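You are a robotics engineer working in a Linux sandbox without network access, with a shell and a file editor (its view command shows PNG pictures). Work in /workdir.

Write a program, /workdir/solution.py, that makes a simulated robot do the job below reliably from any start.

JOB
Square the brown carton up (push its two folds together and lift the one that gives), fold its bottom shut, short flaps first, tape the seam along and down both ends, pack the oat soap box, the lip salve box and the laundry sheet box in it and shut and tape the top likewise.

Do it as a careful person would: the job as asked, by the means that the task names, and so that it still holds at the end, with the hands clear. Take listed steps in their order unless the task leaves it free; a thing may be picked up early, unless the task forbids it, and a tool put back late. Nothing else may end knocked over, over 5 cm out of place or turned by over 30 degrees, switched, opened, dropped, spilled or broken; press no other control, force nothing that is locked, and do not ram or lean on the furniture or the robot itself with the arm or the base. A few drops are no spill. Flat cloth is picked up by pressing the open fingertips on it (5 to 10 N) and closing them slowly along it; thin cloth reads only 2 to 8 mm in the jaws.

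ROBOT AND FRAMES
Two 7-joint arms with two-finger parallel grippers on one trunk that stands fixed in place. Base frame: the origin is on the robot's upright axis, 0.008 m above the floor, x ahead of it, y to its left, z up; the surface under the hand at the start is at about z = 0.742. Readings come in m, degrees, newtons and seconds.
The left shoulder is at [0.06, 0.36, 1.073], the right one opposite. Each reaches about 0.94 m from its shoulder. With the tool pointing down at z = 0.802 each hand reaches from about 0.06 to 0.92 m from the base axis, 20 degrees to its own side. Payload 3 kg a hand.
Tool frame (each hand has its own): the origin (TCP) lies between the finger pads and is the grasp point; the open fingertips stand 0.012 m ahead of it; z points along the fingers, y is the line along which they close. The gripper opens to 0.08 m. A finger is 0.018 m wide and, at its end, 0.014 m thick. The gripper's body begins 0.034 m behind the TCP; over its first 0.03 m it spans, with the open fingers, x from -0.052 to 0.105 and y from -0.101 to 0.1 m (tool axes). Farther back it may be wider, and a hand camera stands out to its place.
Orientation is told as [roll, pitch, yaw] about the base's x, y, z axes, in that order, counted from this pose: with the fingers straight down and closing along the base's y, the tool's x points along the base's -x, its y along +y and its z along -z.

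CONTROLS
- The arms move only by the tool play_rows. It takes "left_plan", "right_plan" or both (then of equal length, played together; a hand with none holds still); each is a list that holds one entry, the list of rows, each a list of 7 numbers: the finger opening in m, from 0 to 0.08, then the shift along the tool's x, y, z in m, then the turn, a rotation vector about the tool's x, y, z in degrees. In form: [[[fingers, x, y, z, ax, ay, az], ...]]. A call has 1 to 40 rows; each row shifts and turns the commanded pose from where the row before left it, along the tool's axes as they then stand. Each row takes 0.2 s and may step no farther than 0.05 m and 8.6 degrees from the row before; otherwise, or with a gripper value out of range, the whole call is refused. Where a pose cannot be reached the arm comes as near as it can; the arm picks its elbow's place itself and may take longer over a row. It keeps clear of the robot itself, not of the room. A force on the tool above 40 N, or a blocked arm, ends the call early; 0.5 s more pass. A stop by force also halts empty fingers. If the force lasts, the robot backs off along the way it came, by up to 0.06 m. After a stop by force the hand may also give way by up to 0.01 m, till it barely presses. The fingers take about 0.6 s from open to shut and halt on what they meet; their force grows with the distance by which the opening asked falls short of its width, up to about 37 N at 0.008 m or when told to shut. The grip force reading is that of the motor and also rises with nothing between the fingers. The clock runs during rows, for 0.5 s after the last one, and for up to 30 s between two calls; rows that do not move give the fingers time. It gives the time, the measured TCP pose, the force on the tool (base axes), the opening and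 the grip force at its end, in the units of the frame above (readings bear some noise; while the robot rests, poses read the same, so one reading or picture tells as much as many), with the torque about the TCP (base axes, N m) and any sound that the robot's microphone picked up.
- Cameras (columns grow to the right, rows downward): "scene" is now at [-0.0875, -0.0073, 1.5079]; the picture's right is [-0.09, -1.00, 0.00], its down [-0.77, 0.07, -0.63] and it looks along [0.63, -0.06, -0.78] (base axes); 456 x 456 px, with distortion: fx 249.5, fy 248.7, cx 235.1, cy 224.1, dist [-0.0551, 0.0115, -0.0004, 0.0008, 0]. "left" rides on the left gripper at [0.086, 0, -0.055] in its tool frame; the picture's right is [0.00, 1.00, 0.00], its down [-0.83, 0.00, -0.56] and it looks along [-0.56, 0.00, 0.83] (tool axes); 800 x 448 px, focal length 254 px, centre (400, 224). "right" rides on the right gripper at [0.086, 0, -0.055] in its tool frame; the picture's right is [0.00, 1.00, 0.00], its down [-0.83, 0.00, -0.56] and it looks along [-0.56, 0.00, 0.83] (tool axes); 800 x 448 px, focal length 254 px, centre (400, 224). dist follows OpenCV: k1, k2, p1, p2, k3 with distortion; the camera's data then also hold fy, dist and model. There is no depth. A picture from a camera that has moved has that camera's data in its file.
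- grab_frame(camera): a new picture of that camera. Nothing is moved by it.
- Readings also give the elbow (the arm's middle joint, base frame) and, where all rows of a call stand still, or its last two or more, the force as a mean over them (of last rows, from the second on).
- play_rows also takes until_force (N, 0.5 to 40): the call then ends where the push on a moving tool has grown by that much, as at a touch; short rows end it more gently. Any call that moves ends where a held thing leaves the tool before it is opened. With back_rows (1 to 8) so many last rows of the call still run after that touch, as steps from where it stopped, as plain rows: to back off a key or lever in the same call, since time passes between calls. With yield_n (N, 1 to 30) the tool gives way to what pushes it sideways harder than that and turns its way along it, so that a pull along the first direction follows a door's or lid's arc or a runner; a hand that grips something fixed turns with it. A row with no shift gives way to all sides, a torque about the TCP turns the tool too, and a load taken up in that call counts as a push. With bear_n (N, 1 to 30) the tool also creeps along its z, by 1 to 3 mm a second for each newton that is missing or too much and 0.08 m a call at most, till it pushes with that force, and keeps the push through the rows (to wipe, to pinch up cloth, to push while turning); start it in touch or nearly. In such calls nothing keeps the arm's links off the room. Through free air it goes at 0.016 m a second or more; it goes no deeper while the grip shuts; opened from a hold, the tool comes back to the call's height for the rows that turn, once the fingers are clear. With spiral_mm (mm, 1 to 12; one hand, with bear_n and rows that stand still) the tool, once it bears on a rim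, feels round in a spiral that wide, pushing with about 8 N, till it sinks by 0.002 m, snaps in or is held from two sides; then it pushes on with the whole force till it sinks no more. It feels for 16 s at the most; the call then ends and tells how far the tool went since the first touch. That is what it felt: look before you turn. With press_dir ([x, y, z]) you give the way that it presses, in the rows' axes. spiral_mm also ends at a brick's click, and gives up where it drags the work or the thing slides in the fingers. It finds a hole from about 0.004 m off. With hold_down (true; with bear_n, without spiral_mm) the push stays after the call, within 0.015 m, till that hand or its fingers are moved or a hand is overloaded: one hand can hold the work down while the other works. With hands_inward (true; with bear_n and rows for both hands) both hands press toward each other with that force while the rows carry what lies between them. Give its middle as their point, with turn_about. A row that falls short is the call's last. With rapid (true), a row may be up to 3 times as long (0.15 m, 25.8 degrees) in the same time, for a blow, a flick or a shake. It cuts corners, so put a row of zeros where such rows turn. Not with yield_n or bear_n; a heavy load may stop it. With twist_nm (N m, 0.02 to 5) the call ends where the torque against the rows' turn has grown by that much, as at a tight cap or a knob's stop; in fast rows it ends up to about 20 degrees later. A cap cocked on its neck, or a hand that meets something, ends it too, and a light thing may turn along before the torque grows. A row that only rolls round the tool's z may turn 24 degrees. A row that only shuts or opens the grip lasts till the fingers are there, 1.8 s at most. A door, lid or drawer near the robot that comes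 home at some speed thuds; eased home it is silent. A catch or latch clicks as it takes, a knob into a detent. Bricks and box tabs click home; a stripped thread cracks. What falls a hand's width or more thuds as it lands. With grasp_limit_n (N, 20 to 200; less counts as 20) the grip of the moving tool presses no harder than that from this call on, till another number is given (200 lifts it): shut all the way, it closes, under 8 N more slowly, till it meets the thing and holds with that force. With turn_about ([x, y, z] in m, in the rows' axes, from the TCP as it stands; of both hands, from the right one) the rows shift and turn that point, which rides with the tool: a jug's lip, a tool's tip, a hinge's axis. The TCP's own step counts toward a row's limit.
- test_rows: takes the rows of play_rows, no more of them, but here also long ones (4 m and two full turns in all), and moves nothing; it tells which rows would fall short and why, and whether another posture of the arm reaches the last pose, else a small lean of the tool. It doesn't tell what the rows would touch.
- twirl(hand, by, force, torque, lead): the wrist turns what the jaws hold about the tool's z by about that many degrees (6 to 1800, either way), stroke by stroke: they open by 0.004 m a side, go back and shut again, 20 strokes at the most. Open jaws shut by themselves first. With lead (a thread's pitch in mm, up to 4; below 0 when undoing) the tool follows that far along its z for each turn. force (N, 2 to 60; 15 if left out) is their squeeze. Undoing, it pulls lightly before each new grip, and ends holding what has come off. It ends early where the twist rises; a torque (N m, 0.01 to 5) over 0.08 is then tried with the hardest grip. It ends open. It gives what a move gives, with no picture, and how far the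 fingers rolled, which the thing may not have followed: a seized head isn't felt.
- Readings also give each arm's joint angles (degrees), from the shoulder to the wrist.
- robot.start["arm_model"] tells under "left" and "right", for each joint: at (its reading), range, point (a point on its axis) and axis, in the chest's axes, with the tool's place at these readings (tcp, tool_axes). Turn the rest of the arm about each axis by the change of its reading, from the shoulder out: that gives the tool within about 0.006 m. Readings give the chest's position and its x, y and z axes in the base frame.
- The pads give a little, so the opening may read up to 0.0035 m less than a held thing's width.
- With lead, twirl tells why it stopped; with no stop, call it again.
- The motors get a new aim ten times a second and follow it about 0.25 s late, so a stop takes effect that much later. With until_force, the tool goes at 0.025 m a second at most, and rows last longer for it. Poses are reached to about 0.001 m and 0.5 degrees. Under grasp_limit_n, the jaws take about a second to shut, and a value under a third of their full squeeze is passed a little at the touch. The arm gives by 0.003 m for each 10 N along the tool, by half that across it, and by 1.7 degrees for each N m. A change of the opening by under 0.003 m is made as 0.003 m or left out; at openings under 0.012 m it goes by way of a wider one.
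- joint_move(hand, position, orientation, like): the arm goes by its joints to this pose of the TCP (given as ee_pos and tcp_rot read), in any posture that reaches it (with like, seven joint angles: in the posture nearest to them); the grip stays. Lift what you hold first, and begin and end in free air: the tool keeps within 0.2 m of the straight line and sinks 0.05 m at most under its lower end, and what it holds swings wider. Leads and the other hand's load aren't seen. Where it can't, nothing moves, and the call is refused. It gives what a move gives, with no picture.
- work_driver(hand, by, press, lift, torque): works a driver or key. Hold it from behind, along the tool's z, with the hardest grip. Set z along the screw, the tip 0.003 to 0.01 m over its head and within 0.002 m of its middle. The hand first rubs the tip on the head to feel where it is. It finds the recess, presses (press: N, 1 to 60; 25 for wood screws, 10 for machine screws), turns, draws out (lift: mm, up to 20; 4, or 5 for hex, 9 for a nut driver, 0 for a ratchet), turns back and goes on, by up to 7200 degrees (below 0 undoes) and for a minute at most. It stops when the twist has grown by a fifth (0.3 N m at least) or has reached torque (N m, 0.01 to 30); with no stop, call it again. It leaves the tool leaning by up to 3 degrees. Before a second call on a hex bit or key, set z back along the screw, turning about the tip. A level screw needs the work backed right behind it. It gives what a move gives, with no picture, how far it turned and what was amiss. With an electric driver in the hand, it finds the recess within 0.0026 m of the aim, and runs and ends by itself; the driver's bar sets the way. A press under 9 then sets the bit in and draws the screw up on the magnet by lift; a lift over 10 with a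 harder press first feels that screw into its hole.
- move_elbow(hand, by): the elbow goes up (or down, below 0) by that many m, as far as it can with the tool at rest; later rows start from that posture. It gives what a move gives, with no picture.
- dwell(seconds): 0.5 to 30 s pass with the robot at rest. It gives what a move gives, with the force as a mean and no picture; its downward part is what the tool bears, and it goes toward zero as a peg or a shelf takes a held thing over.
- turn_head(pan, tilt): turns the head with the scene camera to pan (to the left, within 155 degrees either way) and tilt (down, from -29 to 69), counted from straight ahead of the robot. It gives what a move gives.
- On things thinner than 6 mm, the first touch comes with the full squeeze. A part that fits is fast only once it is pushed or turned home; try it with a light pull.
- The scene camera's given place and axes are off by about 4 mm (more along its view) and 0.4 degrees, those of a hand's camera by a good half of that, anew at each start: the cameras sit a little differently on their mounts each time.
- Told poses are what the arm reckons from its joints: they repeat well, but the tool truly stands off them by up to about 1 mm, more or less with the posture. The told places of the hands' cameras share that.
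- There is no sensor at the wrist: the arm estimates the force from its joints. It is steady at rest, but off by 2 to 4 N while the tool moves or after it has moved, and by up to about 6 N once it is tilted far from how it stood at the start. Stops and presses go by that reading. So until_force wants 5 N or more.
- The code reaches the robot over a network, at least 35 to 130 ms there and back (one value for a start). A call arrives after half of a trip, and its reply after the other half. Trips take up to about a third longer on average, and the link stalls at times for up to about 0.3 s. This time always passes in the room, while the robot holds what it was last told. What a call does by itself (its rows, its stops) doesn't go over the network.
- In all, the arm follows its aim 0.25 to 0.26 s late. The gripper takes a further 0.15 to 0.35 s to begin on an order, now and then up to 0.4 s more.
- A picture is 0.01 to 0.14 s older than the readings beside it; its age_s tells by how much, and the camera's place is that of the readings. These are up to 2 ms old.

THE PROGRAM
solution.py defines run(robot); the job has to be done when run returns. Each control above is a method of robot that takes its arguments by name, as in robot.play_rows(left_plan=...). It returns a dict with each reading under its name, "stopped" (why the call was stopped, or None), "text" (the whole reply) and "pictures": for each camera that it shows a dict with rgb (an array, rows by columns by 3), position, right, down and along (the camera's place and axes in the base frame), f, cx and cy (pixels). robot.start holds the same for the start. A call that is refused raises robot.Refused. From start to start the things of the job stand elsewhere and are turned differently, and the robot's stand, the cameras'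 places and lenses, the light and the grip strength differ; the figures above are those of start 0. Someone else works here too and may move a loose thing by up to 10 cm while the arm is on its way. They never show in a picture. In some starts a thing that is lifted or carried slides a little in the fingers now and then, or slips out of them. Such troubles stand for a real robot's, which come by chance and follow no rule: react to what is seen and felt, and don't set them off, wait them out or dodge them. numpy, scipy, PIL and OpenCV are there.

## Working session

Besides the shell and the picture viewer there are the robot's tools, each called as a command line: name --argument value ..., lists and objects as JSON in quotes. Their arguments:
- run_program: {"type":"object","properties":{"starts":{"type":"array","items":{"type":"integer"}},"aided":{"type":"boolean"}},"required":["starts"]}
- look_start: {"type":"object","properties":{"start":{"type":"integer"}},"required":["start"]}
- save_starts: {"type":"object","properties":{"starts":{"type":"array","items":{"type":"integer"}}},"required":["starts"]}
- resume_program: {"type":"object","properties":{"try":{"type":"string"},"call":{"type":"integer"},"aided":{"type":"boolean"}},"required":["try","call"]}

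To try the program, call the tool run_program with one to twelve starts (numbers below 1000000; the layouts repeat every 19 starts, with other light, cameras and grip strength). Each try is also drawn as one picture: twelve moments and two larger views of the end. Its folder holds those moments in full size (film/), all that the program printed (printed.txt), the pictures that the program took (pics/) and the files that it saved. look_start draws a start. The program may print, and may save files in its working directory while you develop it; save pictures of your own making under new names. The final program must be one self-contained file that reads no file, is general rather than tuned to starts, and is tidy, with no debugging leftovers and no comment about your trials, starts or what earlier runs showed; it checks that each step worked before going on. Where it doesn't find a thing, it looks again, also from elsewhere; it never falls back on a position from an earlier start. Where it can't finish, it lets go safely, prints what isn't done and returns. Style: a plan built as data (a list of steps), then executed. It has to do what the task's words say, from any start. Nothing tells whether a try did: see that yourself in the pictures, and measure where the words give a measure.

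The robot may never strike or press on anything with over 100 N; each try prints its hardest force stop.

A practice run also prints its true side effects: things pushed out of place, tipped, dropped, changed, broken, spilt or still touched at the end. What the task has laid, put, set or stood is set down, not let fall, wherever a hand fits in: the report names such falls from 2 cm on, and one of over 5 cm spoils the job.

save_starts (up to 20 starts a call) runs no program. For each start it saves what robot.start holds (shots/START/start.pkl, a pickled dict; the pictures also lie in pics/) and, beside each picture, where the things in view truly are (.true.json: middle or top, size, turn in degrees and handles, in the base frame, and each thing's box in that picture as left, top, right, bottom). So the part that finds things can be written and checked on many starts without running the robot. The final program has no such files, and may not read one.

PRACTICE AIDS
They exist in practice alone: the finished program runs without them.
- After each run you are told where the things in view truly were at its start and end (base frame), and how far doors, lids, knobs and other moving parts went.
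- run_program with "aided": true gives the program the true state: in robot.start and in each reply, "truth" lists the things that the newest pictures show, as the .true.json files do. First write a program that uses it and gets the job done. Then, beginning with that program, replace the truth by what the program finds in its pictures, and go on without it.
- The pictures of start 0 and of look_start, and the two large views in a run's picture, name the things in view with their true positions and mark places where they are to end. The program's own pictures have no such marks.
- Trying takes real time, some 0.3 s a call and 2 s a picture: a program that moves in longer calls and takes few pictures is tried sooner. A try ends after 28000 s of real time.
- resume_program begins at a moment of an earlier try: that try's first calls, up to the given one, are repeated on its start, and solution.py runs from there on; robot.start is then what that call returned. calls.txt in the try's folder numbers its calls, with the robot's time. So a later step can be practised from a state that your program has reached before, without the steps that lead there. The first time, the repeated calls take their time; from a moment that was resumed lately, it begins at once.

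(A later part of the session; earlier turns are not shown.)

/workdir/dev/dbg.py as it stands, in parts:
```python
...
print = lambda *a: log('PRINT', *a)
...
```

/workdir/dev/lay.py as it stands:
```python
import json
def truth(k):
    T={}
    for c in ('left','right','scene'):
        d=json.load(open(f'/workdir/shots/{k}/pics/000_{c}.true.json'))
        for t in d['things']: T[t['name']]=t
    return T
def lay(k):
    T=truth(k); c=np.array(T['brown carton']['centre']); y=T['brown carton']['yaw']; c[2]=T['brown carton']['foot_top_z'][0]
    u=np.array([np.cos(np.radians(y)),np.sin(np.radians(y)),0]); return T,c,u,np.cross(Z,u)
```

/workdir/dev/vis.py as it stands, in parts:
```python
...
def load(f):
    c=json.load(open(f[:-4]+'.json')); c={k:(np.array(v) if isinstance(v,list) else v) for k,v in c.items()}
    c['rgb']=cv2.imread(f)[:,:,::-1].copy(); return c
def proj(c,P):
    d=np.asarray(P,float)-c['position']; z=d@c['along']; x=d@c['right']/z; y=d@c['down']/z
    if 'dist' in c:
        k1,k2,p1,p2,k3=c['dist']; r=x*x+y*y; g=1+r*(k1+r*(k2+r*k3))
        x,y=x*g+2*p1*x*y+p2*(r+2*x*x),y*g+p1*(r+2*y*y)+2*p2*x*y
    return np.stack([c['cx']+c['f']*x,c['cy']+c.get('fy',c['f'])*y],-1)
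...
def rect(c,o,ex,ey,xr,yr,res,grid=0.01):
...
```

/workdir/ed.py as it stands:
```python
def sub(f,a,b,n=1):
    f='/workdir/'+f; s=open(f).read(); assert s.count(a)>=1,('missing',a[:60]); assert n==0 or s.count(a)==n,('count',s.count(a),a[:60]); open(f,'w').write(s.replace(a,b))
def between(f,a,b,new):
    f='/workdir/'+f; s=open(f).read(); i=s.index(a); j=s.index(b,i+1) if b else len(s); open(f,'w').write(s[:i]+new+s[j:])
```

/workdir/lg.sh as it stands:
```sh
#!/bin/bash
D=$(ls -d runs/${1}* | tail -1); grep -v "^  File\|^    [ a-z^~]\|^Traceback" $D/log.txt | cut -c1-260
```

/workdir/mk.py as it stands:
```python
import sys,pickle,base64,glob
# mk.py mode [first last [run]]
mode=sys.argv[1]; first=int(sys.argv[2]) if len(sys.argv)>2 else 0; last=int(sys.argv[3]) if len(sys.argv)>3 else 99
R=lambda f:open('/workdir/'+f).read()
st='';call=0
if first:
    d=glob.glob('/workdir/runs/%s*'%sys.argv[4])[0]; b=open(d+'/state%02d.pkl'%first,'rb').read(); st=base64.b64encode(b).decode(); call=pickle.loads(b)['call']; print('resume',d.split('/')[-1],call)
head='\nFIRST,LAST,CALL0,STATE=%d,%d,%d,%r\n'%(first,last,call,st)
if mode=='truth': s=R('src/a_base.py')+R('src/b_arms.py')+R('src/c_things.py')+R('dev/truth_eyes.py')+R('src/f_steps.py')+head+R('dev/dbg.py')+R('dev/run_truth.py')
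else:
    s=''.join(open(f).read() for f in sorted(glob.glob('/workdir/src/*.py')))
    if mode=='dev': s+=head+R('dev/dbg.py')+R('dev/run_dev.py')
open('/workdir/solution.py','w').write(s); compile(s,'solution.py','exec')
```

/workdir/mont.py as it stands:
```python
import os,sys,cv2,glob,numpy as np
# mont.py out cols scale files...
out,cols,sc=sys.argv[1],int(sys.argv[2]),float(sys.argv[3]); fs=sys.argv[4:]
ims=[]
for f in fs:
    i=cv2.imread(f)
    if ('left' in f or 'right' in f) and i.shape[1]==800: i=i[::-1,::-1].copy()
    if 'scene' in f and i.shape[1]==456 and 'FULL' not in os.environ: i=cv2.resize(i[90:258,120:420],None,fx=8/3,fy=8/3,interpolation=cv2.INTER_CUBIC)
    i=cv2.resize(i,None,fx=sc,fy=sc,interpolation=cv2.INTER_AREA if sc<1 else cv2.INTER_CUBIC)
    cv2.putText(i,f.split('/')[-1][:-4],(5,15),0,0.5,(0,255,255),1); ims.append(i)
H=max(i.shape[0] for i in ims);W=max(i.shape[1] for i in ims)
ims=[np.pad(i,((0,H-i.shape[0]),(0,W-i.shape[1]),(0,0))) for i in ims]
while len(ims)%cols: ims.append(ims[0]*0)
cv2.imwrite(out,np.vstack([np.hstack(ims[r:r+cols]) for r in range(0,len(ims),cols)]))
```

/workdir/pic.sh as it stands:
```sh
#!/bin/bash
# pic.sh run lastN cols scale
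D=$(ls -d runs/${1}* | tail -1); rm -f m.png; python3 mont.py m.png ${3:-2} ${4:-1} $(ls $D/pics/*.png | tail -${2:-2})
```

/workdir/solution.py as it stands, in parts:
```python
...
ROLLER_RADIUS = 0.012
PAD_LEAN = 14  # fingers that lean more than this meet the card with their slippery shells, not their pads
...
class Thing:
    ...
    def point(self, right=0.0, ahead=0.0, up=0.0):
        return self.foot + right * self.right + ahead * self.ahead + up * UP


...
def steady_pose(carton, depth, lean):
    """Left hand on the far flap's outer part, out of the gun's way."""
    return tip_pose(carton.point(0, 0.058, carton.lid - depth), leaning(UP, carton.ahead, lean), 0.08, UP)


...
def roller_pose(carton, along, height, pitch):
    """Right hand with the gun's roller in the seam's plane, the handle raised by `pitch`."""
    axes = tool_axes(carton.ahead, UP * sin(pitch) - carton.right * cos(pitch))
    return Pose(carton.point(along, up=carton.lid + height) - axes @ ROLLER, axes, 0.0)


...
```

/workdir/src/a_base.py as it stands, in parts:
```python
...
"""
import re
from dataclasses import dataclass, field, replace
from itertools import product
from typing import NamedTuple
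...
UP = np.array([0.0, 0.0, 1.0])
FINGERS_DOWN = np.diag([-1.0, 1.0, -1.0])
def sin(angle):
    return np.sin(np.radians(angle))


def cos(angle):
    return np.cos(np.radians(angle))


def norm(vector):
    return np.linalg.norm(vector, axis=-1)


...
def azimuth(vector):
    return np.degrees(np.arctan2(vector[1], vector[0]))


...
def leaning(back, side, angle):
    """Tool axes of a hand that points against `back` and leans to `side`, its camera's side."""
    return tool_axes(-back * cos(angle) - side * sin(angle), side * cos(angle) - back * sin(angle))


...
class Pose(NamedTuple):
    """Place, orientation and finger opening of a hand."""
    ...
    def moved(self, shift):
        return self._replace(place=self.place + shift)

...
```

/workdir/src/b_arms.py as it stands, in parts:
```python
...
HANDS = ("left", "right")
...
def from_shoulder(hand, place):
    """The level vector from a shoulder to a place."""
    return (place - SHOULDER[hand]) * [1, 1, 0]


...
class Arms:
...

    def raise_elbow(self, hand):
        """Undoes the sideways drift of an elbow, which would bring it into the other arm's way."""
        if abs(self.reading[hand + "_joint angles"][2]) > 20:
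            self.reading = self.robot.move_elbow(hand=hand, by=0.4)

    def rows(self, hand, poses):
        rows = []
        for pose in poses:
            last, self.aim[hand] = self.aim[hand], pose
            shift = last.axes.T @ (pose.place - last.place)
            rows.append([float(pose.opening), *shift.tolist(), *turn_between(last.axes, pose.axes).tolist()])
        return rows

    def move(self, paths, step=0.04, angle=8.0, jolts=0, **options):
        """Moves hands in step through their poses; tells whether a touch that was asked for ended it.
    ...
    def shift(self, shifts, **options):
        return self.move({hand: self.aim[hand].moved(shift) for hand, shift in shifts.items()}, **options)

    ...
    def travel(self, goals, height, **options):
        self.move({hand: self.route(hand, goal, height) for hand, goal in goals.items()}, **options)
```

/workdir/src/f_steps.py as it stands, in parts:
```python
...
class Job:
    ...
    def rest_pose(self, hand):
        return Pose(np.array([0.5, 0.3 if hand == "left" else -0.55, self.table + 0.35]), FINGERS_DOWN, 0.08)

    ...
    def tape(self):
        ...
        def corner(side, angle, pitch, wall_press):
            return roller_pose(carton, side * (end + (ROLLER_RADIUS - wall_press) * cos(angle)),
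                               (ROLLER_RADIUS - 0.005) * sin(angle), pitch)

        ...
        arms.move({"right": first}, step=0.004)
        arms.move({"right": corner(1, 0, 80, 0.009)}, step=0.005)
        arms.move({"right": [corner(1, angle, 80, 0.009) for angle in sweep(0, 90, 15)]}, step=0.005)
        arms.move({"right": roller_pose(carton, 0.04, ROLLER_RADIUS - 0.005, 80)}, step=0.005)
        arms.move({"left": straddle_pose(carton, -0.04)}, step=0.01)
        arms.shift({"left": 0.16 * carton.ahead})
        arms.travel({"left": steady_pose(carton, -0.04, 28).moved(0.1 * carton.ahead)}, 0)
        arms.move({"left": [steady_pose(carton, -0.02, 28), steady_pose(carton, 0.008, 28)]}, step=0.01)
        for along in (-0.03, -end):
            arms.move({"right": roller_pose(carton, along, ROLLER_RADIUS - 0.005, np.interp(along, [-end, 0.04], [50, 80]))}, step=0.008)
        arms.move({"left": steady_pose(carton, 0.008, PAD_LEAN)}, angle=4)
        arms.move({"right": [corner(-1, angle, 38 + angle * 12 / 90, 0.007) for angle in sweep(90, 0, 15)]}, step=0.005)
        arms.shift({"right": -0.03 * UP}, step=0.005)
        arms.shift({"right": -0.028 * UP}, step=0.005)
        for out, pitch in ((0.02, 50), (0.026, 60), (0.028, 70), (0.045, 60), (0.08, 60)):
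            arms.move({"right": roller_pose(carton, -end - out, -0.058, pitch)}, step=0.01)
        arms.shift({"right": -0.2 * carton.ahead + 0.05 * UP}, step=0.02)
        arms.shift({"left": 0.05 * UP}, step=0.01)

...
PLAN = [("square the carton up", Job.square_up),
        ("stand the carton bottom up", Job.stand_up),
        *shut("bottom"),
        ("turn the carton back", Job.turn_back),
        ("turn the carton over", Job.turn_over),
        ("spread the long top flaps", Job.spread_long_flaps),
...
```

View /workdir/runs/030_start0/film.png

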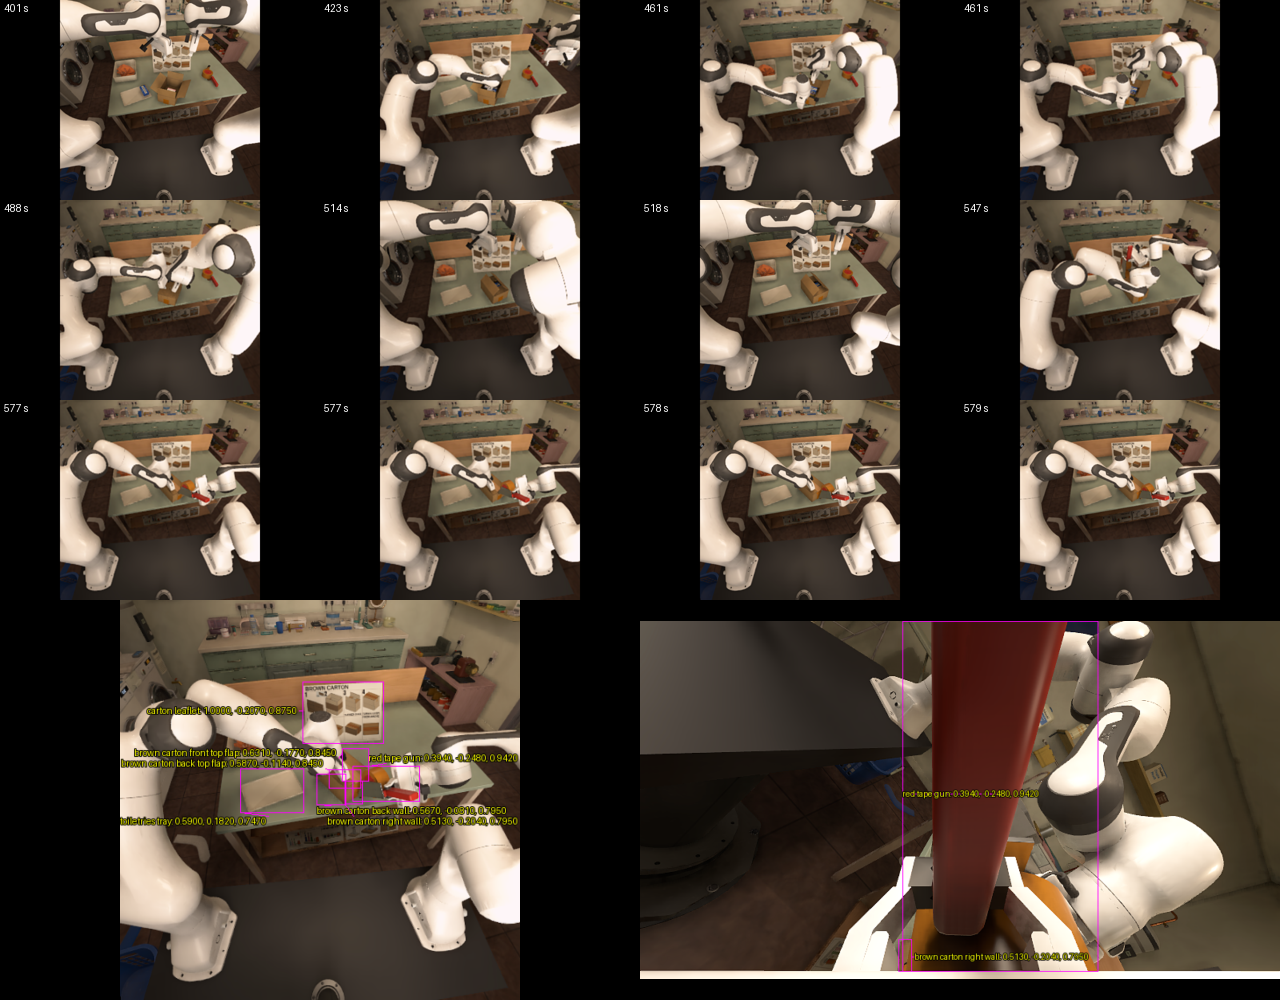

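```bash
cd /workdir && ./pic.sh 030 3 2 1; ./lg.sh 028 | sed -n '/STEP 6/,/STEP 8/p'; ./lg.sh 02[4-7] | head -0; for r in 024 025 026 027; do echo $r; ./lg.sh $r | grep -c .; done
```

```text
STEP 6 tape the bottom seam along and down both ends call 57
 58 t195 | l 520,-196,1006 F 2,1,2 w60.0 q 17,45,55,83,-63,77,-75
 59 t198 | l 520,-198,935 F 3,0,19 w59.0 q 19,49,51,85,-66,71,-71
 60 t205 | l 520,-198,935 F 1,1,18 w59.2 q 19,49,51,85,-66,71,-71 | r 728,-110,1045 F -2,-1,-3 w22.0 q 0,52,4,67,77,106,50
 61 t207 | l 519,-198,935 F 1,1,20 w59.2 q 18,50,52,85,-68,72,-70 | r 701,-122,1047 F 4,4,-4 w22.1 q -1,46,4,77,76,105,44
 62 t210 | l 520,-198,935 F 2,1,19 w59.2 q 18,50,52,85,-68,72,-70 | r 700,-122,1106 F -0,0,-2 w22.1 q -2,41,4,77,77,106,49 heard: rip, rip
 63 t212 | l 520,-198,935 F 2,1,19 w59.2 q 18,50,52,85,-68,72,-70 | r 697,-123,1112 F 1,2,-2 w22.1 q -2,40,5,78,77,106,50
 64 t215 | l 520,-198,935 F 2,2,19 w59.2 q 18,50,52,85,-68,72,-70 | r 628,-151,1114 F -0,1,4 w22.0 q -2,27,2,97,76,108,43 heard: rip, rip
 65 t217 | l 520,-196,976 F 2,2,-0 w60.0 q 18,47,53,84,-64,74,-73
 66 t218 | l 460,-49,976 F 3,0,1 w60.0 q -14,22,69,123,-57,57,-70
 67 t223 | l 527,-16,976 F 0,0,2 w80.0 q -34,27,70,131,-27,18,-15
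 68 t226 | l 566,-110,936 F -1,4,15 w80.0 q -5,38,48,112,-34,20,-7
 69 t230 | l 566,-110,936 F -1,3,15 w80.0 q -5,38,48,112,-34,20,-7 | r 524,-194,1109 F -0,2,4 w22.0 q -6,12,-0,120,70,111,21 heard: rip, rip
 70 t234 | l 566,-110,936 F -1,3,16 w80.0 q -5,38,48,112,-34,20,-7 | r 401,-244,1090 F -4,1,1 w21.9 q -10,-3,-4,141,61,113,-4 heard: rip, rip
 71 t235 | l 567,-113,934 F 1,0,16 w80.0 q 0,39,47,102,-33,40,-7
 72 t238 | l 567,-113,934 F 1,0,16 w80.0 q 0,39,47,102,-33,40,-7 | r 368,-258,1062 F -6,0,2 w22.0 q -11,-4,-6,146,57,112,-21
 73 t240 | l 569,-111,935 F 6,1,15 w79.8 q 0,39,47,102,-33,40,-6 | r 369,-258,1030 F -4,-1,-2 w22.0 q -11,1,-6,146,56,110,-24 heard: rip
 74 t242 | l 569,-111,934 F 5,1,16 w79.8 q 0,39,47,102,-33,40,-6 | r 369,-258,1002 F -7,1,-2 w22.0 q -11,5,-6,146,55,108,-28
 75 t243 | l 569,-111,934 F 5,1,16 w79.8 q 0,39,47,102,-33,40,-6 | r 384,-252,1024 F -2,1,-4 w22.0 q -10,4,-5,144,57,109,-13
 76 t244 | l 569,-111,934 F 5,0,15 w79.8 q 0,39,47,102,-33,40,-6 | r 405,-242,1037 F -3,-0,-3 w22.0 q -9,4,-4,141,60,110,-1
 77 t246 | l 569,-111,934 F 4,1,16 w79.8 q 0,39,47,102,-33,40,-6 | r 431,-232,1045 F -4,0,-3 w22.0 q -8,6,-4,137,62,110,12
 78 t247 | l 569,-111,934 F 5,2,16 w79.8 q 0,39,47,102,-33,40,-6 | r 388,-250,1037 F -1,2,-3 w22.0 q -10,2,-5,144,58,110,-1
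 79 t248 | l 569,-111,934 F 5,1,16 w79.8 q 0,39,47,102,-33,40,-6 | r 355,-263,1038 F -1,2,-2 w22.0 q -11,-2,-7,148,55,110,-3
 80 t251 | l 569,-111,934 F 4,1,16 w79.8 q 0,39,47,102,-33,40,-6 | r 432,-449,1089 F -3,2,-3 w22.0 q -22,16,-15,116,44,132,-1 heard: snap
 81 t253 | l 567,-111,977 F 2,-0,-1 w80.0 q -2,36,50,102,-29,44,-8
STEP 7 put the tape gun back call 81
 82 t259 | r 717,-596,804 F 0,1,-7 w22.0 q -10,47,-12,90,12,44,-28
 83 t261 | r 717,-596,774 F -2,1,-4 w22.0 q -10,50,-11,89,12,42,-28
 84 t262 | r 718,-596,774 F -1,1,-1 w60.0 q -10,51,-11,88,12,42,-28
 85 t267 | l 536,-75,1219 F 1,-0,-1 w80.0 q -6,19,58,83,-15,80,-8 | r 555,-268,1221 F -0,1,-1 w80.0 q 7,-13,1,112,6,78,-63
   SEEN (591,-166,742) 113.1 inv c87.5 f90,90,90,90 guess (590,-167,742) 112.1 inv c87.4 f90,90,90,90
STEP 8 turn the carton back call 87
024
63
025
15
026
62
027
42
```

View /workdir/m.png

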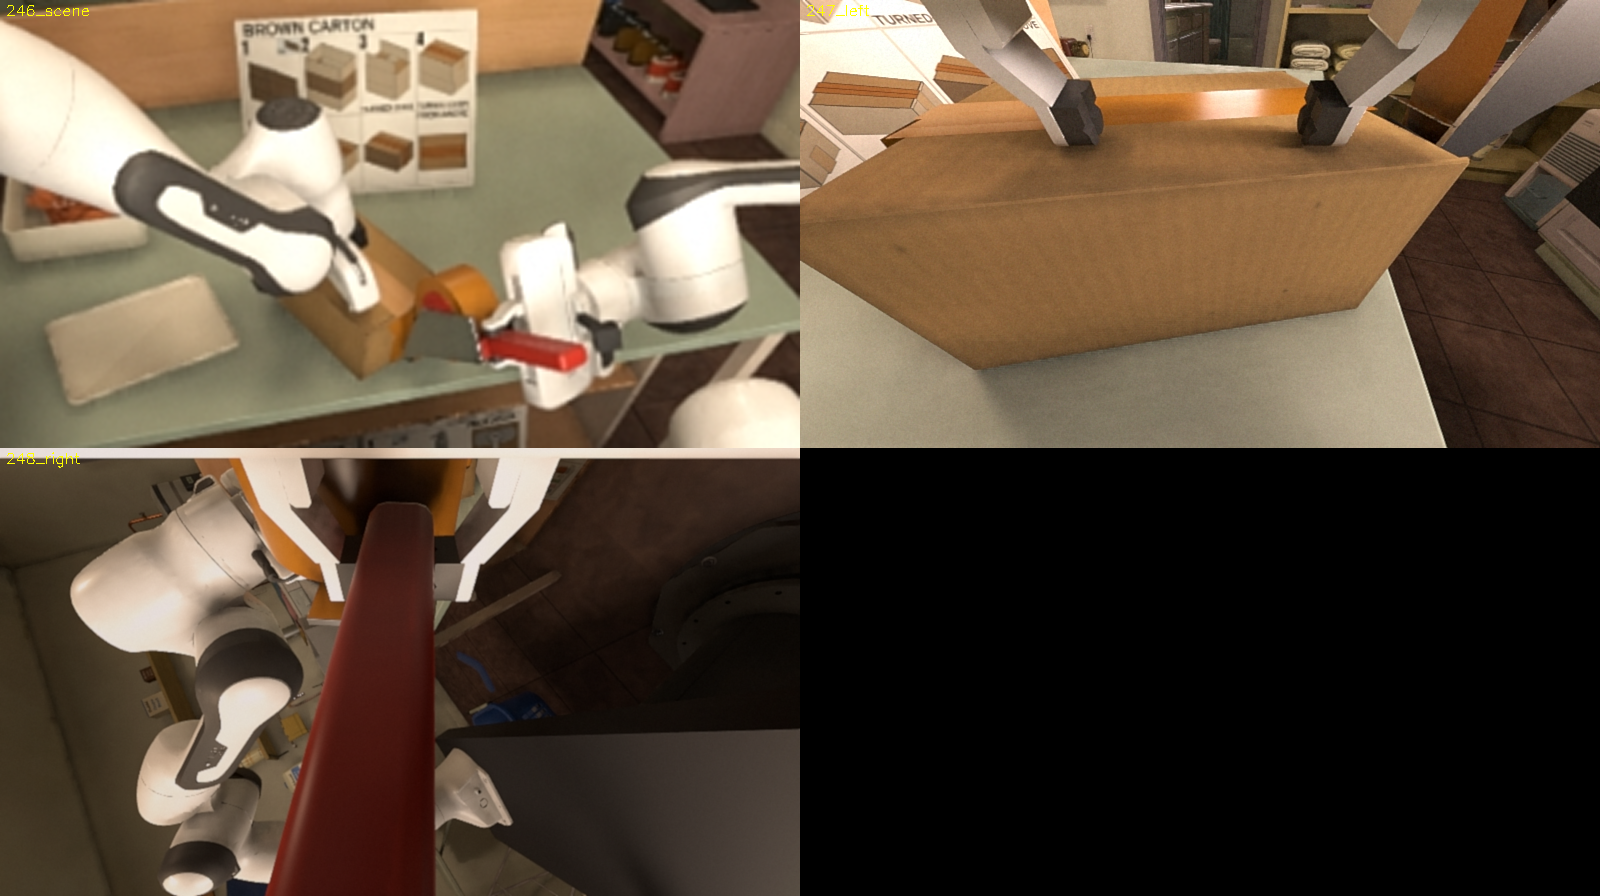

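```bash
cd /workdir && grep -il "blade" dev/*.py; grep -i -h "blade" dev/*.py | head; python3 - <<'E'
import sys; sys.path.insert(0,'dev')
from vis import *
import numpy as np
Z=np.array([0,0,1.]); exec(open('dev/lay.py').read())
best=[]
for k in range(19):
    T=truth(k); g=T['red tape gun']; c=load(f'shots/{k}/pics/000_right.png')
    y=np.radians(g['yaw']); a=np.array([np.cos(y),np.sin(y),0]); p=np.array(g['handles'][0])+0.056*a
    d=(p+0.17*a)-c['position']; best.append((np.hypot(*d[:2]),k))
print(sorted(best)[:4]); print(truth(0)['red tape gun'])
E
ls runs/024_start0/pics | head -40
```

```text
034_right.json
034_right.png
044_left.json
044_left.png
045_right.json
045_right.png
054_left.json
054_left.png
055_right.json
055_right.png
063_left.json
063_left.png
064_right.json
064_right.png
074_left.json
074_left.png
075_right.json
075_right.png
076_scene.json
076_scene.png
113_left.json
113_left.png
114_right.json
114_right.pngTraceback (most recent call last):
  File "<stdin>", line 7, in <module>
KeyError: 'red tape gun'
```

```bash
cd /workdir && python3 - <<'E'
import sys,glob; sys.path.insert(0,'dev')
from vis import *
import numpy as np
best=[]
for f in glob.glob('runs/*/pics/*_right.png')+glob.glob('runs/*/pics/*_left.png'):
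    c=json.load(open(f[:-4]+'.json')); p=np.array([0.718+0.15,-0.59,0.77]); d=p-np.array(c['position'])
    if d@np.array(c['along'])/np.linalg.norm(d)>0.8: best.append((round(np.linalg.norm(d),3),round(np.hypot(*d[:2]),3),f))
print(*sorted(best)[:8],sep='\n')
E
```

```text
(np.float64(0.163), np.float64(0.049), 'runs/002_start0/pics/013_right.png')
(np.float64(0.282), np.float64(0.235), 'runs/029_start0/pics/226_right.png')
(np.float64(0.288), np.float64(0.173), 'runs/003_start0/pics/002_right.png')
(np.float64(0.292), np.float64(0.181), 'runs/002_start0/pics/004_right.png')
(np.float64(0.318), np.float64(0.278), 'runs/002_start0/pics/009_right.png')
(np.float64(0.349), np.float64(0.237), 'runs/009_start0/pics/007_right.png')
(np.float64(0.349), np.float64(0.237), 'runs/009_start0/pics/010_right.png')
(np.float64(0.391), np.float64(0.293), 'runs/003_start0/pics/009_right.png')
```

```bash
cd /workdir && python3 - <<'E'
import sys,glob; sys.path.insert(0,'dev')
from vis import *
import numpy as np, pickle
T=pickle.load(open('runs/029_start0/state13.pkl','rb'))['T']; print(T['red tape gun'])
g=T['red tape gun']; y=np.radians(g['yaw']); a=np.array([np.cos(y),np.sin(y),0]); b=np.array([-a[1],a[0],0]); p=np.array(g['handles'][0])+0.056*a; p[2]=0.742+0.055
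c=load('runs/002_start0/pics/013_right.png')
im=rect(c,p,a,b,(-0.01,0.23),(-0.09,0.10),0.0003)
cv2.imwrite('m.png',np.hstack([im,cv2.resize(c['rgb'][:,150:650,::-1],(int(500*im.shape[0]/448),im.shape[0]))]))
E
```

```text
{'name': 'red tape gun', 'centre': [0.754, -0.578, 0.771], 'size': [0.307, 0.125, 0.058], 'yaw': 2.0, 'tilt': 0, 'foot_top_z': [0.742, 0.8], 'handles': [[0.661, -0.598, 0.771]], '_call': 126}
```

View /workdir/m.png

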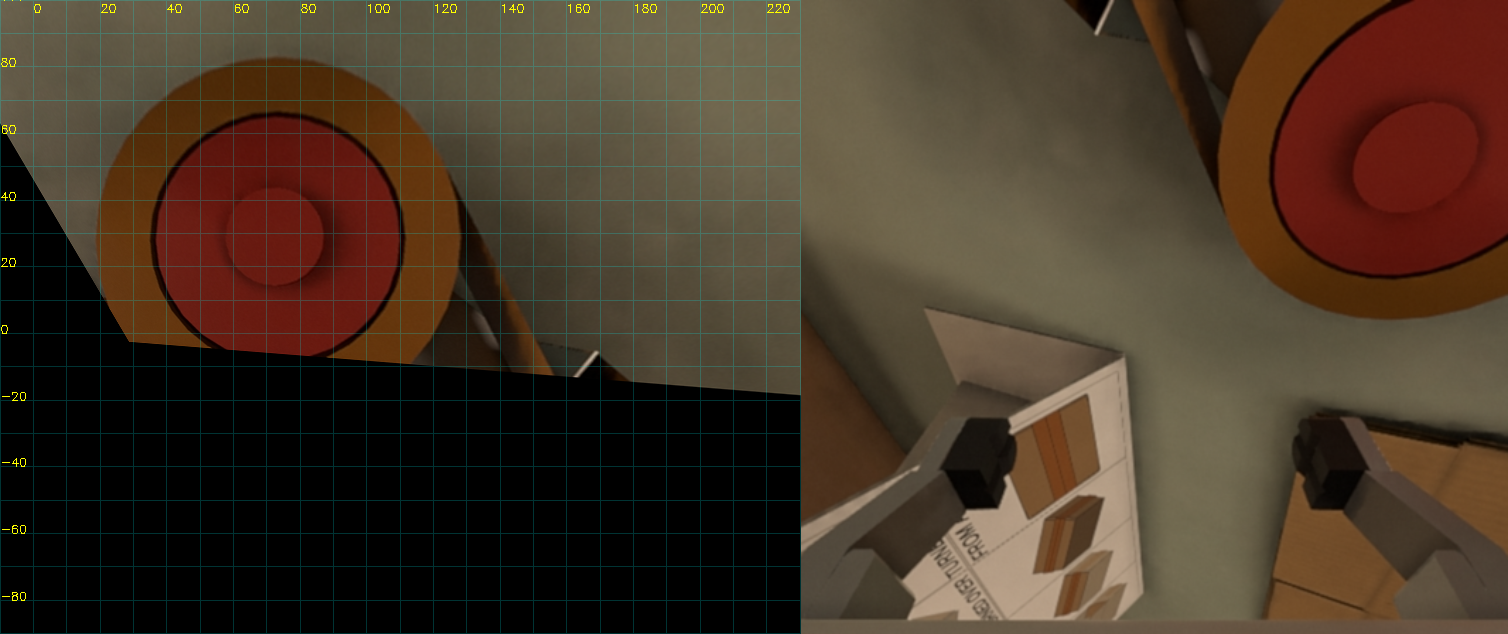

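```bash
cd /workdir && python3 - <<'E'
import sys,glob; sys.path.insert(0,'dev')
from vis import *
import numpy as np, pickle
y=np.radians(2); a=np.array([np.cos(y),np.sin(y),0]); b=np.array([-a[1],a[0],0]); p=np.array([0.660,-0.596,0])+0.056*a; p[2]=0.742+0.055
best=[]
for f in glob.glob('runs/00[2-9]*/pics/*_right.png'):
    c=json.load(open(f[:-4]+'.json')); c={k:np.array(v) for k,v in c.items()}; n=p+0.19*a-0.03*b; uv=proj(c,n)
    if (n-c['position'])@c['along']>0 and 20<uv[0]<780 and 20<uv[1]<430: best.append((round(np.linalg.norm(n-c['position']),3),f,c['position'].round(3)))
best.sort(key=lambda t:t[0]); print(*best[:5],sep='\n')
cv2.imwrite('m.png',np.hstack([rect(load(f),p,a,b,(0.08,0.24),(-0.09,0.06),0.00025) for _,f,_ in best[:2]]))
E
```

```text
(np.float64(0.253), 'runs/002_start0/pics/007_right.png', array([ 0.758, -0.443,  0.903]))
(np.float64(0.298), 'runs/003_start0/pics/002_right.png', array([ 0.7  , -0.548,  1.   ]))
(np.float64(0.305), 'runs/002_start0/pics/004_right.png', array([ 0.75 , -0.453,  1.   ]))
(np.float64(0.339), 'runs/002_start0/pics/009_right.png', array([ 0.818, -0.316,  0.925]))
(np.float64(0.359), 'runs/009_start0/pics/007_right.png', array([ 0.631, -0.599,  1.026]))
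```

View /workdir/m.png

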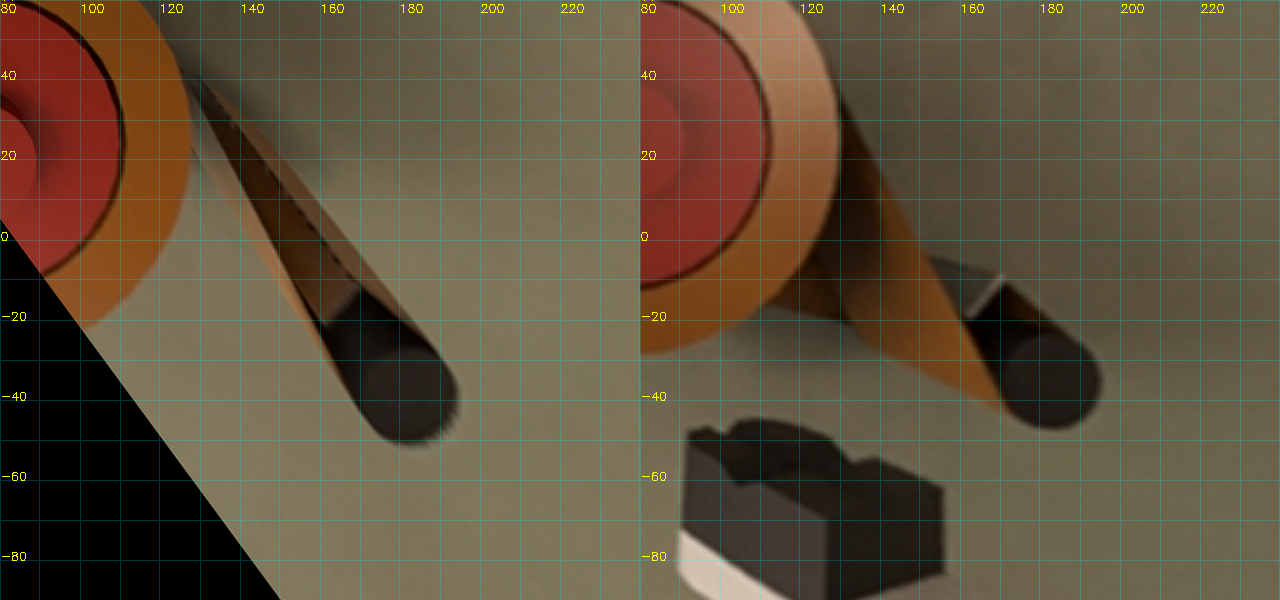

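```bash
cd /workdir && python3 - <<'E'
from ed import *
between('src/b_arms.py','    def raise_elbow','    def rows(','''    def right_elbow(self, hand):
        """Undoes the sideways drift of an elbow, which would bring it into the other arm's way."""
        joints, pose = self.reading[hand + "_joint angles"], self.aim[hand]
        if abs(joints[2]) > 25:
            swing = azimuth(from_shoulder(hand, pose.place)) * (1 if hand == "right" else -1)
            angles = Rotation.from_matrix(pose.axes @ FINGERS_DOWN).as_euler("xyz", degrees=True)
            with suppress(self.robot.Refused):
                self.reading = self.robot.joint_move(hand=hand, position=pose.place.tolist(), orientation=angles.tolist(),
                                                     like=[float(swing), 0, 0, joints[3], 0, 75, joints[6]])

''')
sub('src/b_arms.py','right_elbow','straighten')
sub('src/f_steps.py','raise_elbow','straighten')
sub('src/a_base.py','import re\n','import re\nfrom contextlib import suppress\n')
between('src/f_steps.py','        for along in (-0.03, -end):','        arms.shift({"right": -0.2 * carton.ahead','''        for along in (-0.03, -end):
            arms.move({"right": roller_pose(carton, along, ROLLER_RADIUS - 0.005, np.interp(along, [-end, 0.04], [45, 80]))}, step=0.008)
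        arms.move({"left": steady_pose(carton, 0.010, PAD_LEAN)}, angle=4)
        for a in (60, 30, 0):
            arms.move({"right": [corner(-1, angle, 25 + angle * 20 / 90, 0.004) for angle in (a + 15, a)]}, step=0.005)
        for down in (0.01, 0.025, 0.04, 0.058):
            arms.move({"right": corner(-1, 0, 25, 0.006).moved(-down * UP)}, step=0.005)
        for out, pitch in ((0.008, 35), (0.010, 45), (0.012, 52), (0.015, 60), (0.018, 70), (0.045, 60), (0.08, 60)):
            arms.move({"right": roller_pose(carton, -end - out, -0.058, pitch)}, step=0.01)
''')
E
cat > dev/tweak.py <<'E'
def tweak(job):
    for h in HANDS: job.arms.straighten(h)
def inspect(job):
    c = job.carton
    for h, s in (('right', 1), ('left', -1)):
        out = s * c.right; axes = leaning(UP, out, 5)
        job.travel({h: Pose(c.point(s * 0.125, up=c.lid + 0.035), axes, 0.08), HANDS[h == 'left']: job.rest_pose(HANDS[h == 'left'])})
        job.arms.robot.grab_frame(camera=h)
PLAN.append(('inspect', inspect))
E
python3 mk.py truth 17 99 029; cat dev/tweak.py >> solution.py
```

```text
resume 029_start0 175
```

resume_program --try "029_start0" --call 175 --aided true

```text
start 0: the program ran to its end; ended at 589 s after 32 calls; force stops 1, the hardest at 40 N; side effects: care carton back top is still touched; tape gun is still touched; picture: runs/031_start0/film.png
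truly, at the start (base frame, m): brown carton middle [0.635, -0.165, 0.744], turned -86.0 degrees; oat soap box middle [0.562, 0.257, 0.762], turned -156.0 degrees; brown carton inside top [0.59, -0.168, 0.821], turned -86.0 degrees; lip salve box middle [0.592, 0.178, 0.757], turned -165.0 degrees; laundry sheet box middle [0.619, 0.103, 0.761], turned -158.0 degrees; brown carton back wall middle [0.646, -0.314, 0.753], turned to 178.0 degrees (shut 90.0, open 0.0); brown carton back bottom flap middle [0.558, -0.321, 0.753], turned to 0.0 degrees (shut 90.0, open 0.0); toiletries tray middle [0.59, 0.182, 0.747], turned -160.0 degrees; brown carton back top flap middle [0.735, -0.307, 0.753], turned to 0.0 degrees (shut 90.0, open 0.0); brown carton left wall middle [0.632, -0.13, 0.751], turned to 2.0 degrees (shut 90.0, open 0.0); brown carton front bottom flap middle [0.546, -0.171, 0.744], turned to 0.0 degrees (shut 90.0, open 0.0); brown carton left bottom flap middle [0.548, -0.136, 0.751], turned to 0.0 degrees (shut 90.0, open 0.0); brown carton front top flap middle [0.724, -0.158, 0.744], turned to 0.0 degrees (shut 90.0, open 0.0); brown carton left top flap middle [0.717, -0.123, 0.751], turned to 0.0 degrees (shut 90.0, open 0.0); carton leaflet middle [1.0, -0.207, 0.875], turned -89.0 degrees; red tape gun middle [0.753, -0.576, 0.771], turned 2.0 degrees
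truly, at the end (base frame, m): brown carton back top flap middle [0.588, -0.114, 0.845], turned to 90.3 degrees (shut 90.0, open 0.0); red tape gun middle [0.384, -0.256, 0.917], turned 22.0 degrees; brown carton back wall middle [0.569, -0.082, 0.795], turned to 91.7 degrees (shut 90.0, open 0.0); brown carton right top flap middle [0.547, -0.184, 0.841], turned to 90.0 degrees (shut 90.0, open 0.0); brown carton front top flap middle [0.632, -0.178, 0.845], turned to 90.3 degrees (shut 90.0, open 0.0); brown carton right wall middle [0.515, -0.204, 0.795], turned to 88.3 degrees (shut 90.0, open 0.0); brown carton left wall middle [0.706, -0.088, 0.795], turned to 88.3 degrees (shut 90.0, open 0.0); toiletries tray middle [0.59, 0.182, 0.747], turned -160.0 degrees; carton leaflet middle [1.0, -0.207, 0.875], turned -89.0 degrees
truly, parts that move: brown carton back wall turns from 90 (shut) to 0 (open) degrees: 178 at the start, 91.7 to 178 on the way, 91.7 at the end; brown carton back bottom flap turns from 90 (shut) to 0 (open) degrees: 0 at the start, 0 to 0 on the way, 0 at the end; brown carton back top flap turns from 90 (shut) to 0 (open) degrees: 0 at the start, 0 to 90.3 on the way, 90.3 at the end; brown carton left wall turns from 90 (shut) to 0 (open) degrees: 2 at the start, 2 to 88.3 on the way, 88.3 at the end; brown carton front bottom flap turns from 90 (shut) to 0 (open) degrees: 0 at the start, 0 to 0 on the way, 0 at the end; brown carton left bottom flap turns from 90 (shut) to 0 (open) degrees: 0 at the start, 0 to 89.8 on the way, 89.7 at the end; brown carton front top flap turns from 90 (shut) to 0 (open) degrees: 0 at the start, 0 to 90.3 on the way, 90.3 at the end; brown carton left top flap turns from 90 (shut) to 0 (open) degrees: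 0 at the start, 0 to 90.1 on the way, 90 at the end
```

```bash
cd /workdir && ./lg.sh 031; ./pic.sh 031 4 2 1
```

```text
 176 t517
 177 t522
STEP 17 take the tape gun call 177
 179 t526 | r 717,-596,832 F -1,-0,-3 w60.0 q -20,43,0,91,-0,46,-22
 180 t528 | r 717,-596,771 F -2,-1,-1 w60.0 q -20,50,0,89,-0,41,-22
 181 t529 | r 716,-596,771 F -4,1,6 w22.0 q -20,50,0,89,-0,41,-22
 182 t531 | r 717,-596,870 F -0,-0,-8 w22.0 q -20,40,0,91,-0,50,-22
STEP 18 tape the top seam along and down both ends call 182
 183 t536 | l 515,-198,932 F 1,2,2 w59.8 q 42,38,18,88,-43,58,-78
 184 t539 | l 516,-199,861 F -1,3,19 w58.8 q 43,44,15,87,-46,53,-74
 185 t546 | l 516,-199,861 F -1,2,19 w58.8 q 43,44,15,87,-46,53,-74 | r 723,-114,971 F -2,1,-4 w22.0 q -9,60,20,67,64,98,46
 186 t548 | l 516,-199,861 F -0,2,19 w58.8 q 43,44,15,87,-46,53,-74 | r 696,-125,972 F 3,6,-4 w22.1 q -12,54,20,77,64,98,40 heard: rip
 187 t551 | l 516,-199,861 F -1,2,19 w59.0 q 43,44,15,87,-46,53,-74 | r 695,-125,1031 F -0,1,-2 w22.2 q -13,48,21,79,66,98,45 heard: snap, rip, rip
 188 t553 | l 516,-199,861 F -1,2,19 w59.0 q 43,44,15,87,-46,53,-74 | r 692,-126,1037 F -0,2,-2 w22.1 q -13,46,21,80,66,98,45
 189 t557 | l 516,-199,861 F -0,2,19 w59.0 q 43,44,15,87,-46,53,-74 | r 623,-153,1041 F -1,1,7 w22.0 q -18,34,20,99,66,99,38 heard: rip, rip
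 190 t558 | l 515,-197,903 F 1,-0,1 w59.8 q 42,40,17,88,-44,56,-77 | r 624,-153,1041 F -1,1,8 w22.0 q -18,34,20,99,66,99,38
 191 t560 | l 456,-49,902 F 2,-1,0 w59.8 q 34,17,16,126,-48,40,-71 | r 624,-153,1041 F -2,1,8 w22.0 q -18,34,20,99,66,100,38
 192 t564 | l 523,-17,902 F -0,-0,0 w79.8 q -2,23,41,133,10,6,-44 | r 624,-153,1041 F -4,1,6 w22.0 q -18,34,20,99,66,100,38
 193 t568 | l 561,-110,862 F -1,3,15 w79.9 q 19,37,24,114,2,8,-34
 194 t572 | l 561,-110,862 F -1,2,15 w79.9 q 19,37,24,114,2,8,-34 | r 513,-199,1034 F -1,2,7 w22.0 q -24,19,20,122,64,103,11 heard: rip, rip
 195 t576 | l 561,-110,862 F 0,2,14 w79.9 q 19,37,24,114,2,8,-34 | r 384,-251,1007 F -1,0,3 w21.9 q -30,7,16,144,56,106,-20 heard: rip, rip
 196 t577 | l 562,-113,860 F -3,6,21 w79.9 q 31,36,12,105,-1,27,-27
 197 t579 | l 563,-114,860 F -0,3,18 w79.9 q 31,36,12,105,-1,27,-27 | r 364,-260,991 F -4,1,-2 w22.0 q -31,7,15,146,54,105,-28
 198 t581 | l 563,-114,860 F -1,3,18 w79.9 q 31,36,12,105,-1,27,-27 | r 349,-266,974 F -4,1,-1 w22.0 q -32,8,14,148,52,104,-38
 199 t582 | l 563,-114,860 F 0,2,17 w79.9 q 31,36,12,105,-1,27,-27 | r 334,-272,955 F -6,-1,3 w22.0 q -32,10,13,149,50,102,-48
 200 t584 | l 566,-112,861 F 6,4,15 w79.9 q 31,36,12,105,-1,27,-27 | r 334,-273,948 F -20,-7,16 w22.3 q -32,12,13,149,50,101,-50
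 201 t585 | l 568,-110,861 F 10,5,15 w79.0 q 31,36,12,105,-1,27,-27 | r 333,-272,933 F -18,-8,16 w24.0 q -32,15,13,149,49,99,-52
 202 t586 | l 567,-110,861 F 8,5,15 w79.0 q 31,36,12,105,-1,27,-27 | r 333,-272,917 F -18,-6,14 w25.9 q -32,18,13,148,49,98,-54
 203 t587 | l 567,-110,861 F 7,7,16 w78.9 q 31,36,12,104,-1,27,-27 | r 333,-274,901 F -23,-14,22 w27.1 q -34,21,15,147,48,95,-57
 204 t589 | r 348,-269,922 F -4,-1,-3 w23.5 q -33,17,15,147,51,97,-46 stopped in row 4 (right hand): the force on the tool passed its limit at 40 N (the readings are from after the stop); the commanded pose is now the me
raceback (most recent call last):
<run_path>.Trouble: stopped in row 4 (right hand): the force on the tool passed its limit at 40 N (the readings are from after the stop); the commanded pose is now the measured one
```

View /workdir/m.png

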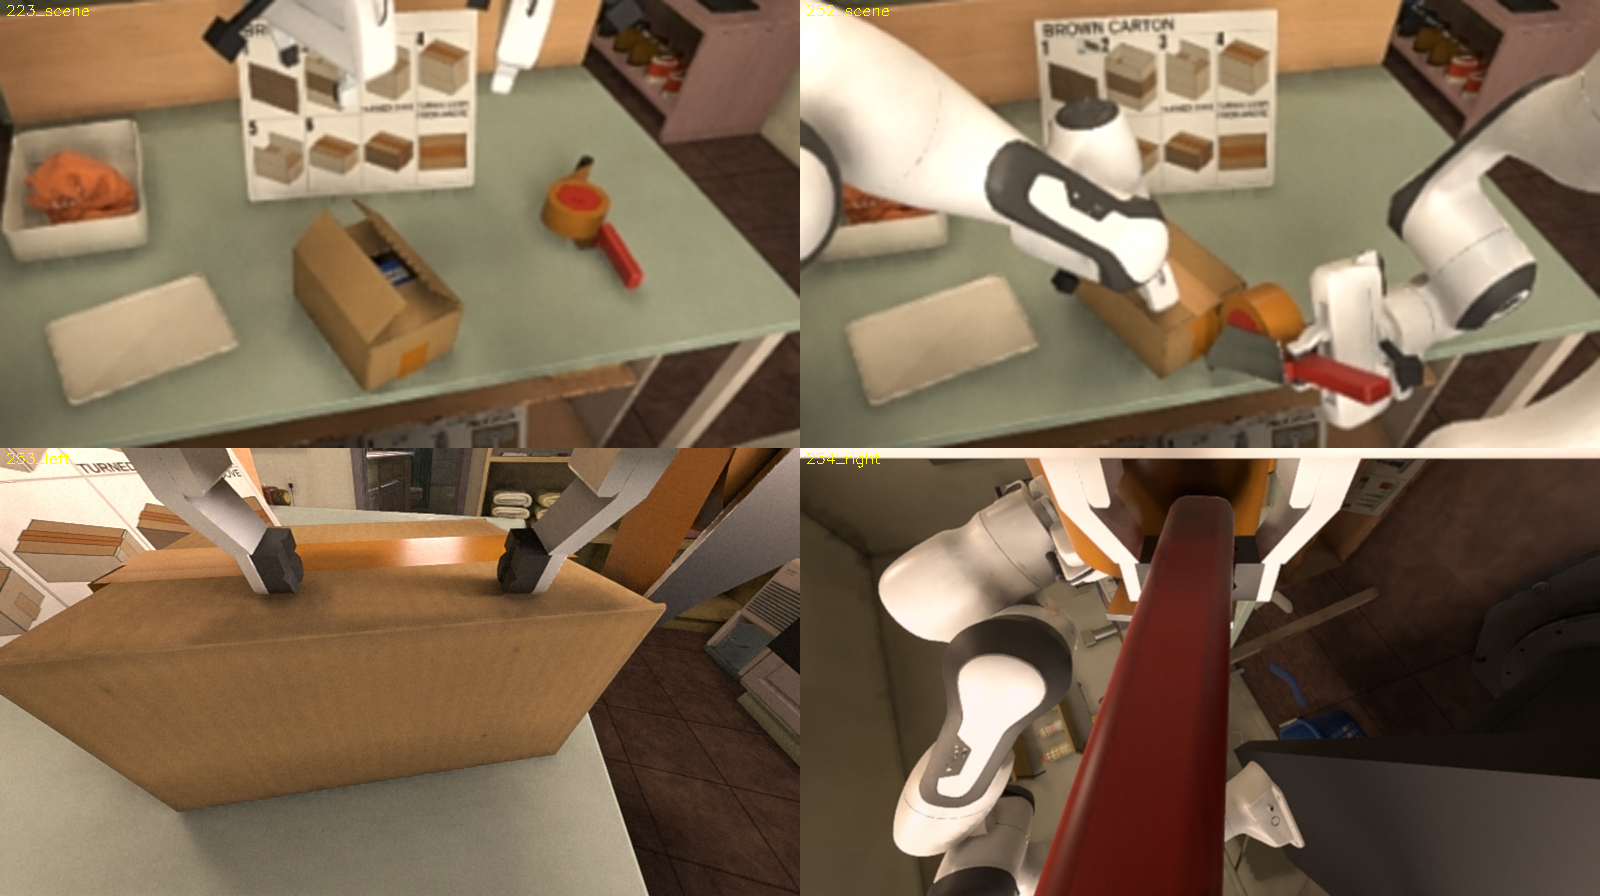

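```bash
cd /workdir && python3 - <<'E'
from ed import *
between('src/f_steps.py','        for a in (60, 30, 0):','        for out, pitch in','''        arms.move({"right": [roller_pose(carton, -end - out, up, pitch) for out, up, pitch in ((0.010, 0.008, 40), (0.018, 0.002, 35), (0.019, -0.014, 30))]}, step=0.005)
        for out in (0.012, 0.009, 0.006):
            arms.move({"right": roller_pose(carton, -end - out, -0.016, 30)}, step=0.003)
        for down in (0.03, 0.045, 0.058):
            arms.move({"right": roller_pose(carton, -end - 0.006, -down, 30)}, step=0.005)
''')
E
python3 mk.py truth 18 99 031; sed -n '3,$p' dev/tweak.py >> solution.py
```

```text
resume 031_start0 182
```

resume_program --try "031_start0" --call 182 --aided true

```text
start 0: the program ran to its end; ended at 609 s after 35 calls; force stops 1, the hardest at 48 N; side effects: tape gun is still touched; picture: runs/032_start0/film.png
truly, at the start (base frame, m): brown carton middle [0.635, -0.165, 0.744], turned -86.0 degrees; oat soap box middle [0.562, 0.257, 0.762], turned -156.0 degrees; brown carton inside top [0.59, -0.168, 0.821], turned -86.0 degrees; lip salve box middle [0.592, 0.178, 0.757], turned -165.0 degrees; laundry sheet box middle [0.619, 0.103, 0.761], turned -158.0 degrees; brown carton back wall middle [0.646, -0.314, 0.753], turned to 178.0 degrees (shut 90.0, open 0.0); brown carton back bottom flap middle [0.558, -0.321, 0.753], turned to 0.0 degrees (shut 90.0, open 0.0); toiletries tray middle [0.59, 0.182, 0.747], turned -160.0 degrees; brown carton back top flap middle [0.735, -0.307, 0.753], turned to 0.0 degrees (shut 90.0, open 0.0); brown carton left wall middle [0.632, -0.13, 0.751], turned to 2.0 degrees (shut 90.0, open 0.0); brown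 carton front bottom flap middle [0.546, -0.171, 0.744], turned to 0.0 degrees (shut 90.0, open 0.0); brown carton left bottom flap middle [0.548, -0.136, 0.751], turned to 0.0 degrees (shut 90.0, open 0.0); brown carton front top flap middle [0.724, -0.158, 0.744], turned to 0.0 degrees (shut 90.0, open 0.0); brown carton left top flap middle [0.717, -0.123, 0.751], turned to 0.0 degrees (shut 90.0, open 0.0); carton leaflet middle [1.0, -0.207, 0.875], turned -89.0 degrees; red tape gun middle [0.753, -0.576, 0.771], turned 2.0 degrees
truly, at the end (base frame, m): red tape gun middle [0.721, -0.613, 0.771], turned -9.0 degrees; brown carton back top flap middle [0.614, -0.097, 0.871], turned to 48.5 degrees (shut 90.0, open 0.0); brown carton right top flap middle [0.535, -0.131, 0.843], turned to 88.2 degrees (shut 90.0, open 0.0); brown carton front top flap middle [0.602, -0.193, 0.871], turned to 46.9 degrees (shut 90.0, open 0.0); brown carton right wall middle [0.498, -0.125, 0.795], turned to 88.3 degrees (shut 90.0, open 0.0); brown carton back wall middle [0.619, -0.069, 0.795], turned to 91.7 degrees (shut 90.0, open 0.0); toiletries tray middle [0.59, 0.182, 0.747], turned -160.0 degrees; carton leaflet middle [1.0, -0.207, 0.875], turned -89.0 degrees
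truly, parts that move: brown carton back wall turns from 90 (shut) to 0 (open) degrees: 178 at the start, 91.7 to 178 on the way, 91.7 at the end; brown carton back bottom flap turns from 90 (shut) to 0 (open) degrees: 0 at the start, 0 to 0 on the way, 0 at the end; brown carton back top flap turns from 90 (shut) to 0 (open) degrees: 0 at the start, 0 to 90.3 on the way, 48.5 at the end; brown carton left wall turns from 90 (shut) to 0 (open) degrees: 2 at the start, 2 to 2 on the way, 2 at the end; brown carton front bottom flap turns from 90 (shut) to 0 (open) degrees: 0 at the start, 0 to 0 on the way, 0 at the end; brown carton left bottom flap turns from 90 (shut) to 0 (open) degrees: 0 at the start, 0 to 89.8 on the way, 89.7 at the end; brown carton front top flap turns from 90 (shut) to 0 (open) degrees: 0 at the start, 0 to 90.3 on the way, 46.9 at the end; brown carton left top flap turns from 90 (shut) to 0 (open) degrees: 0 at the start, 0 to 90.1 on the way, 88.2 at the end
```

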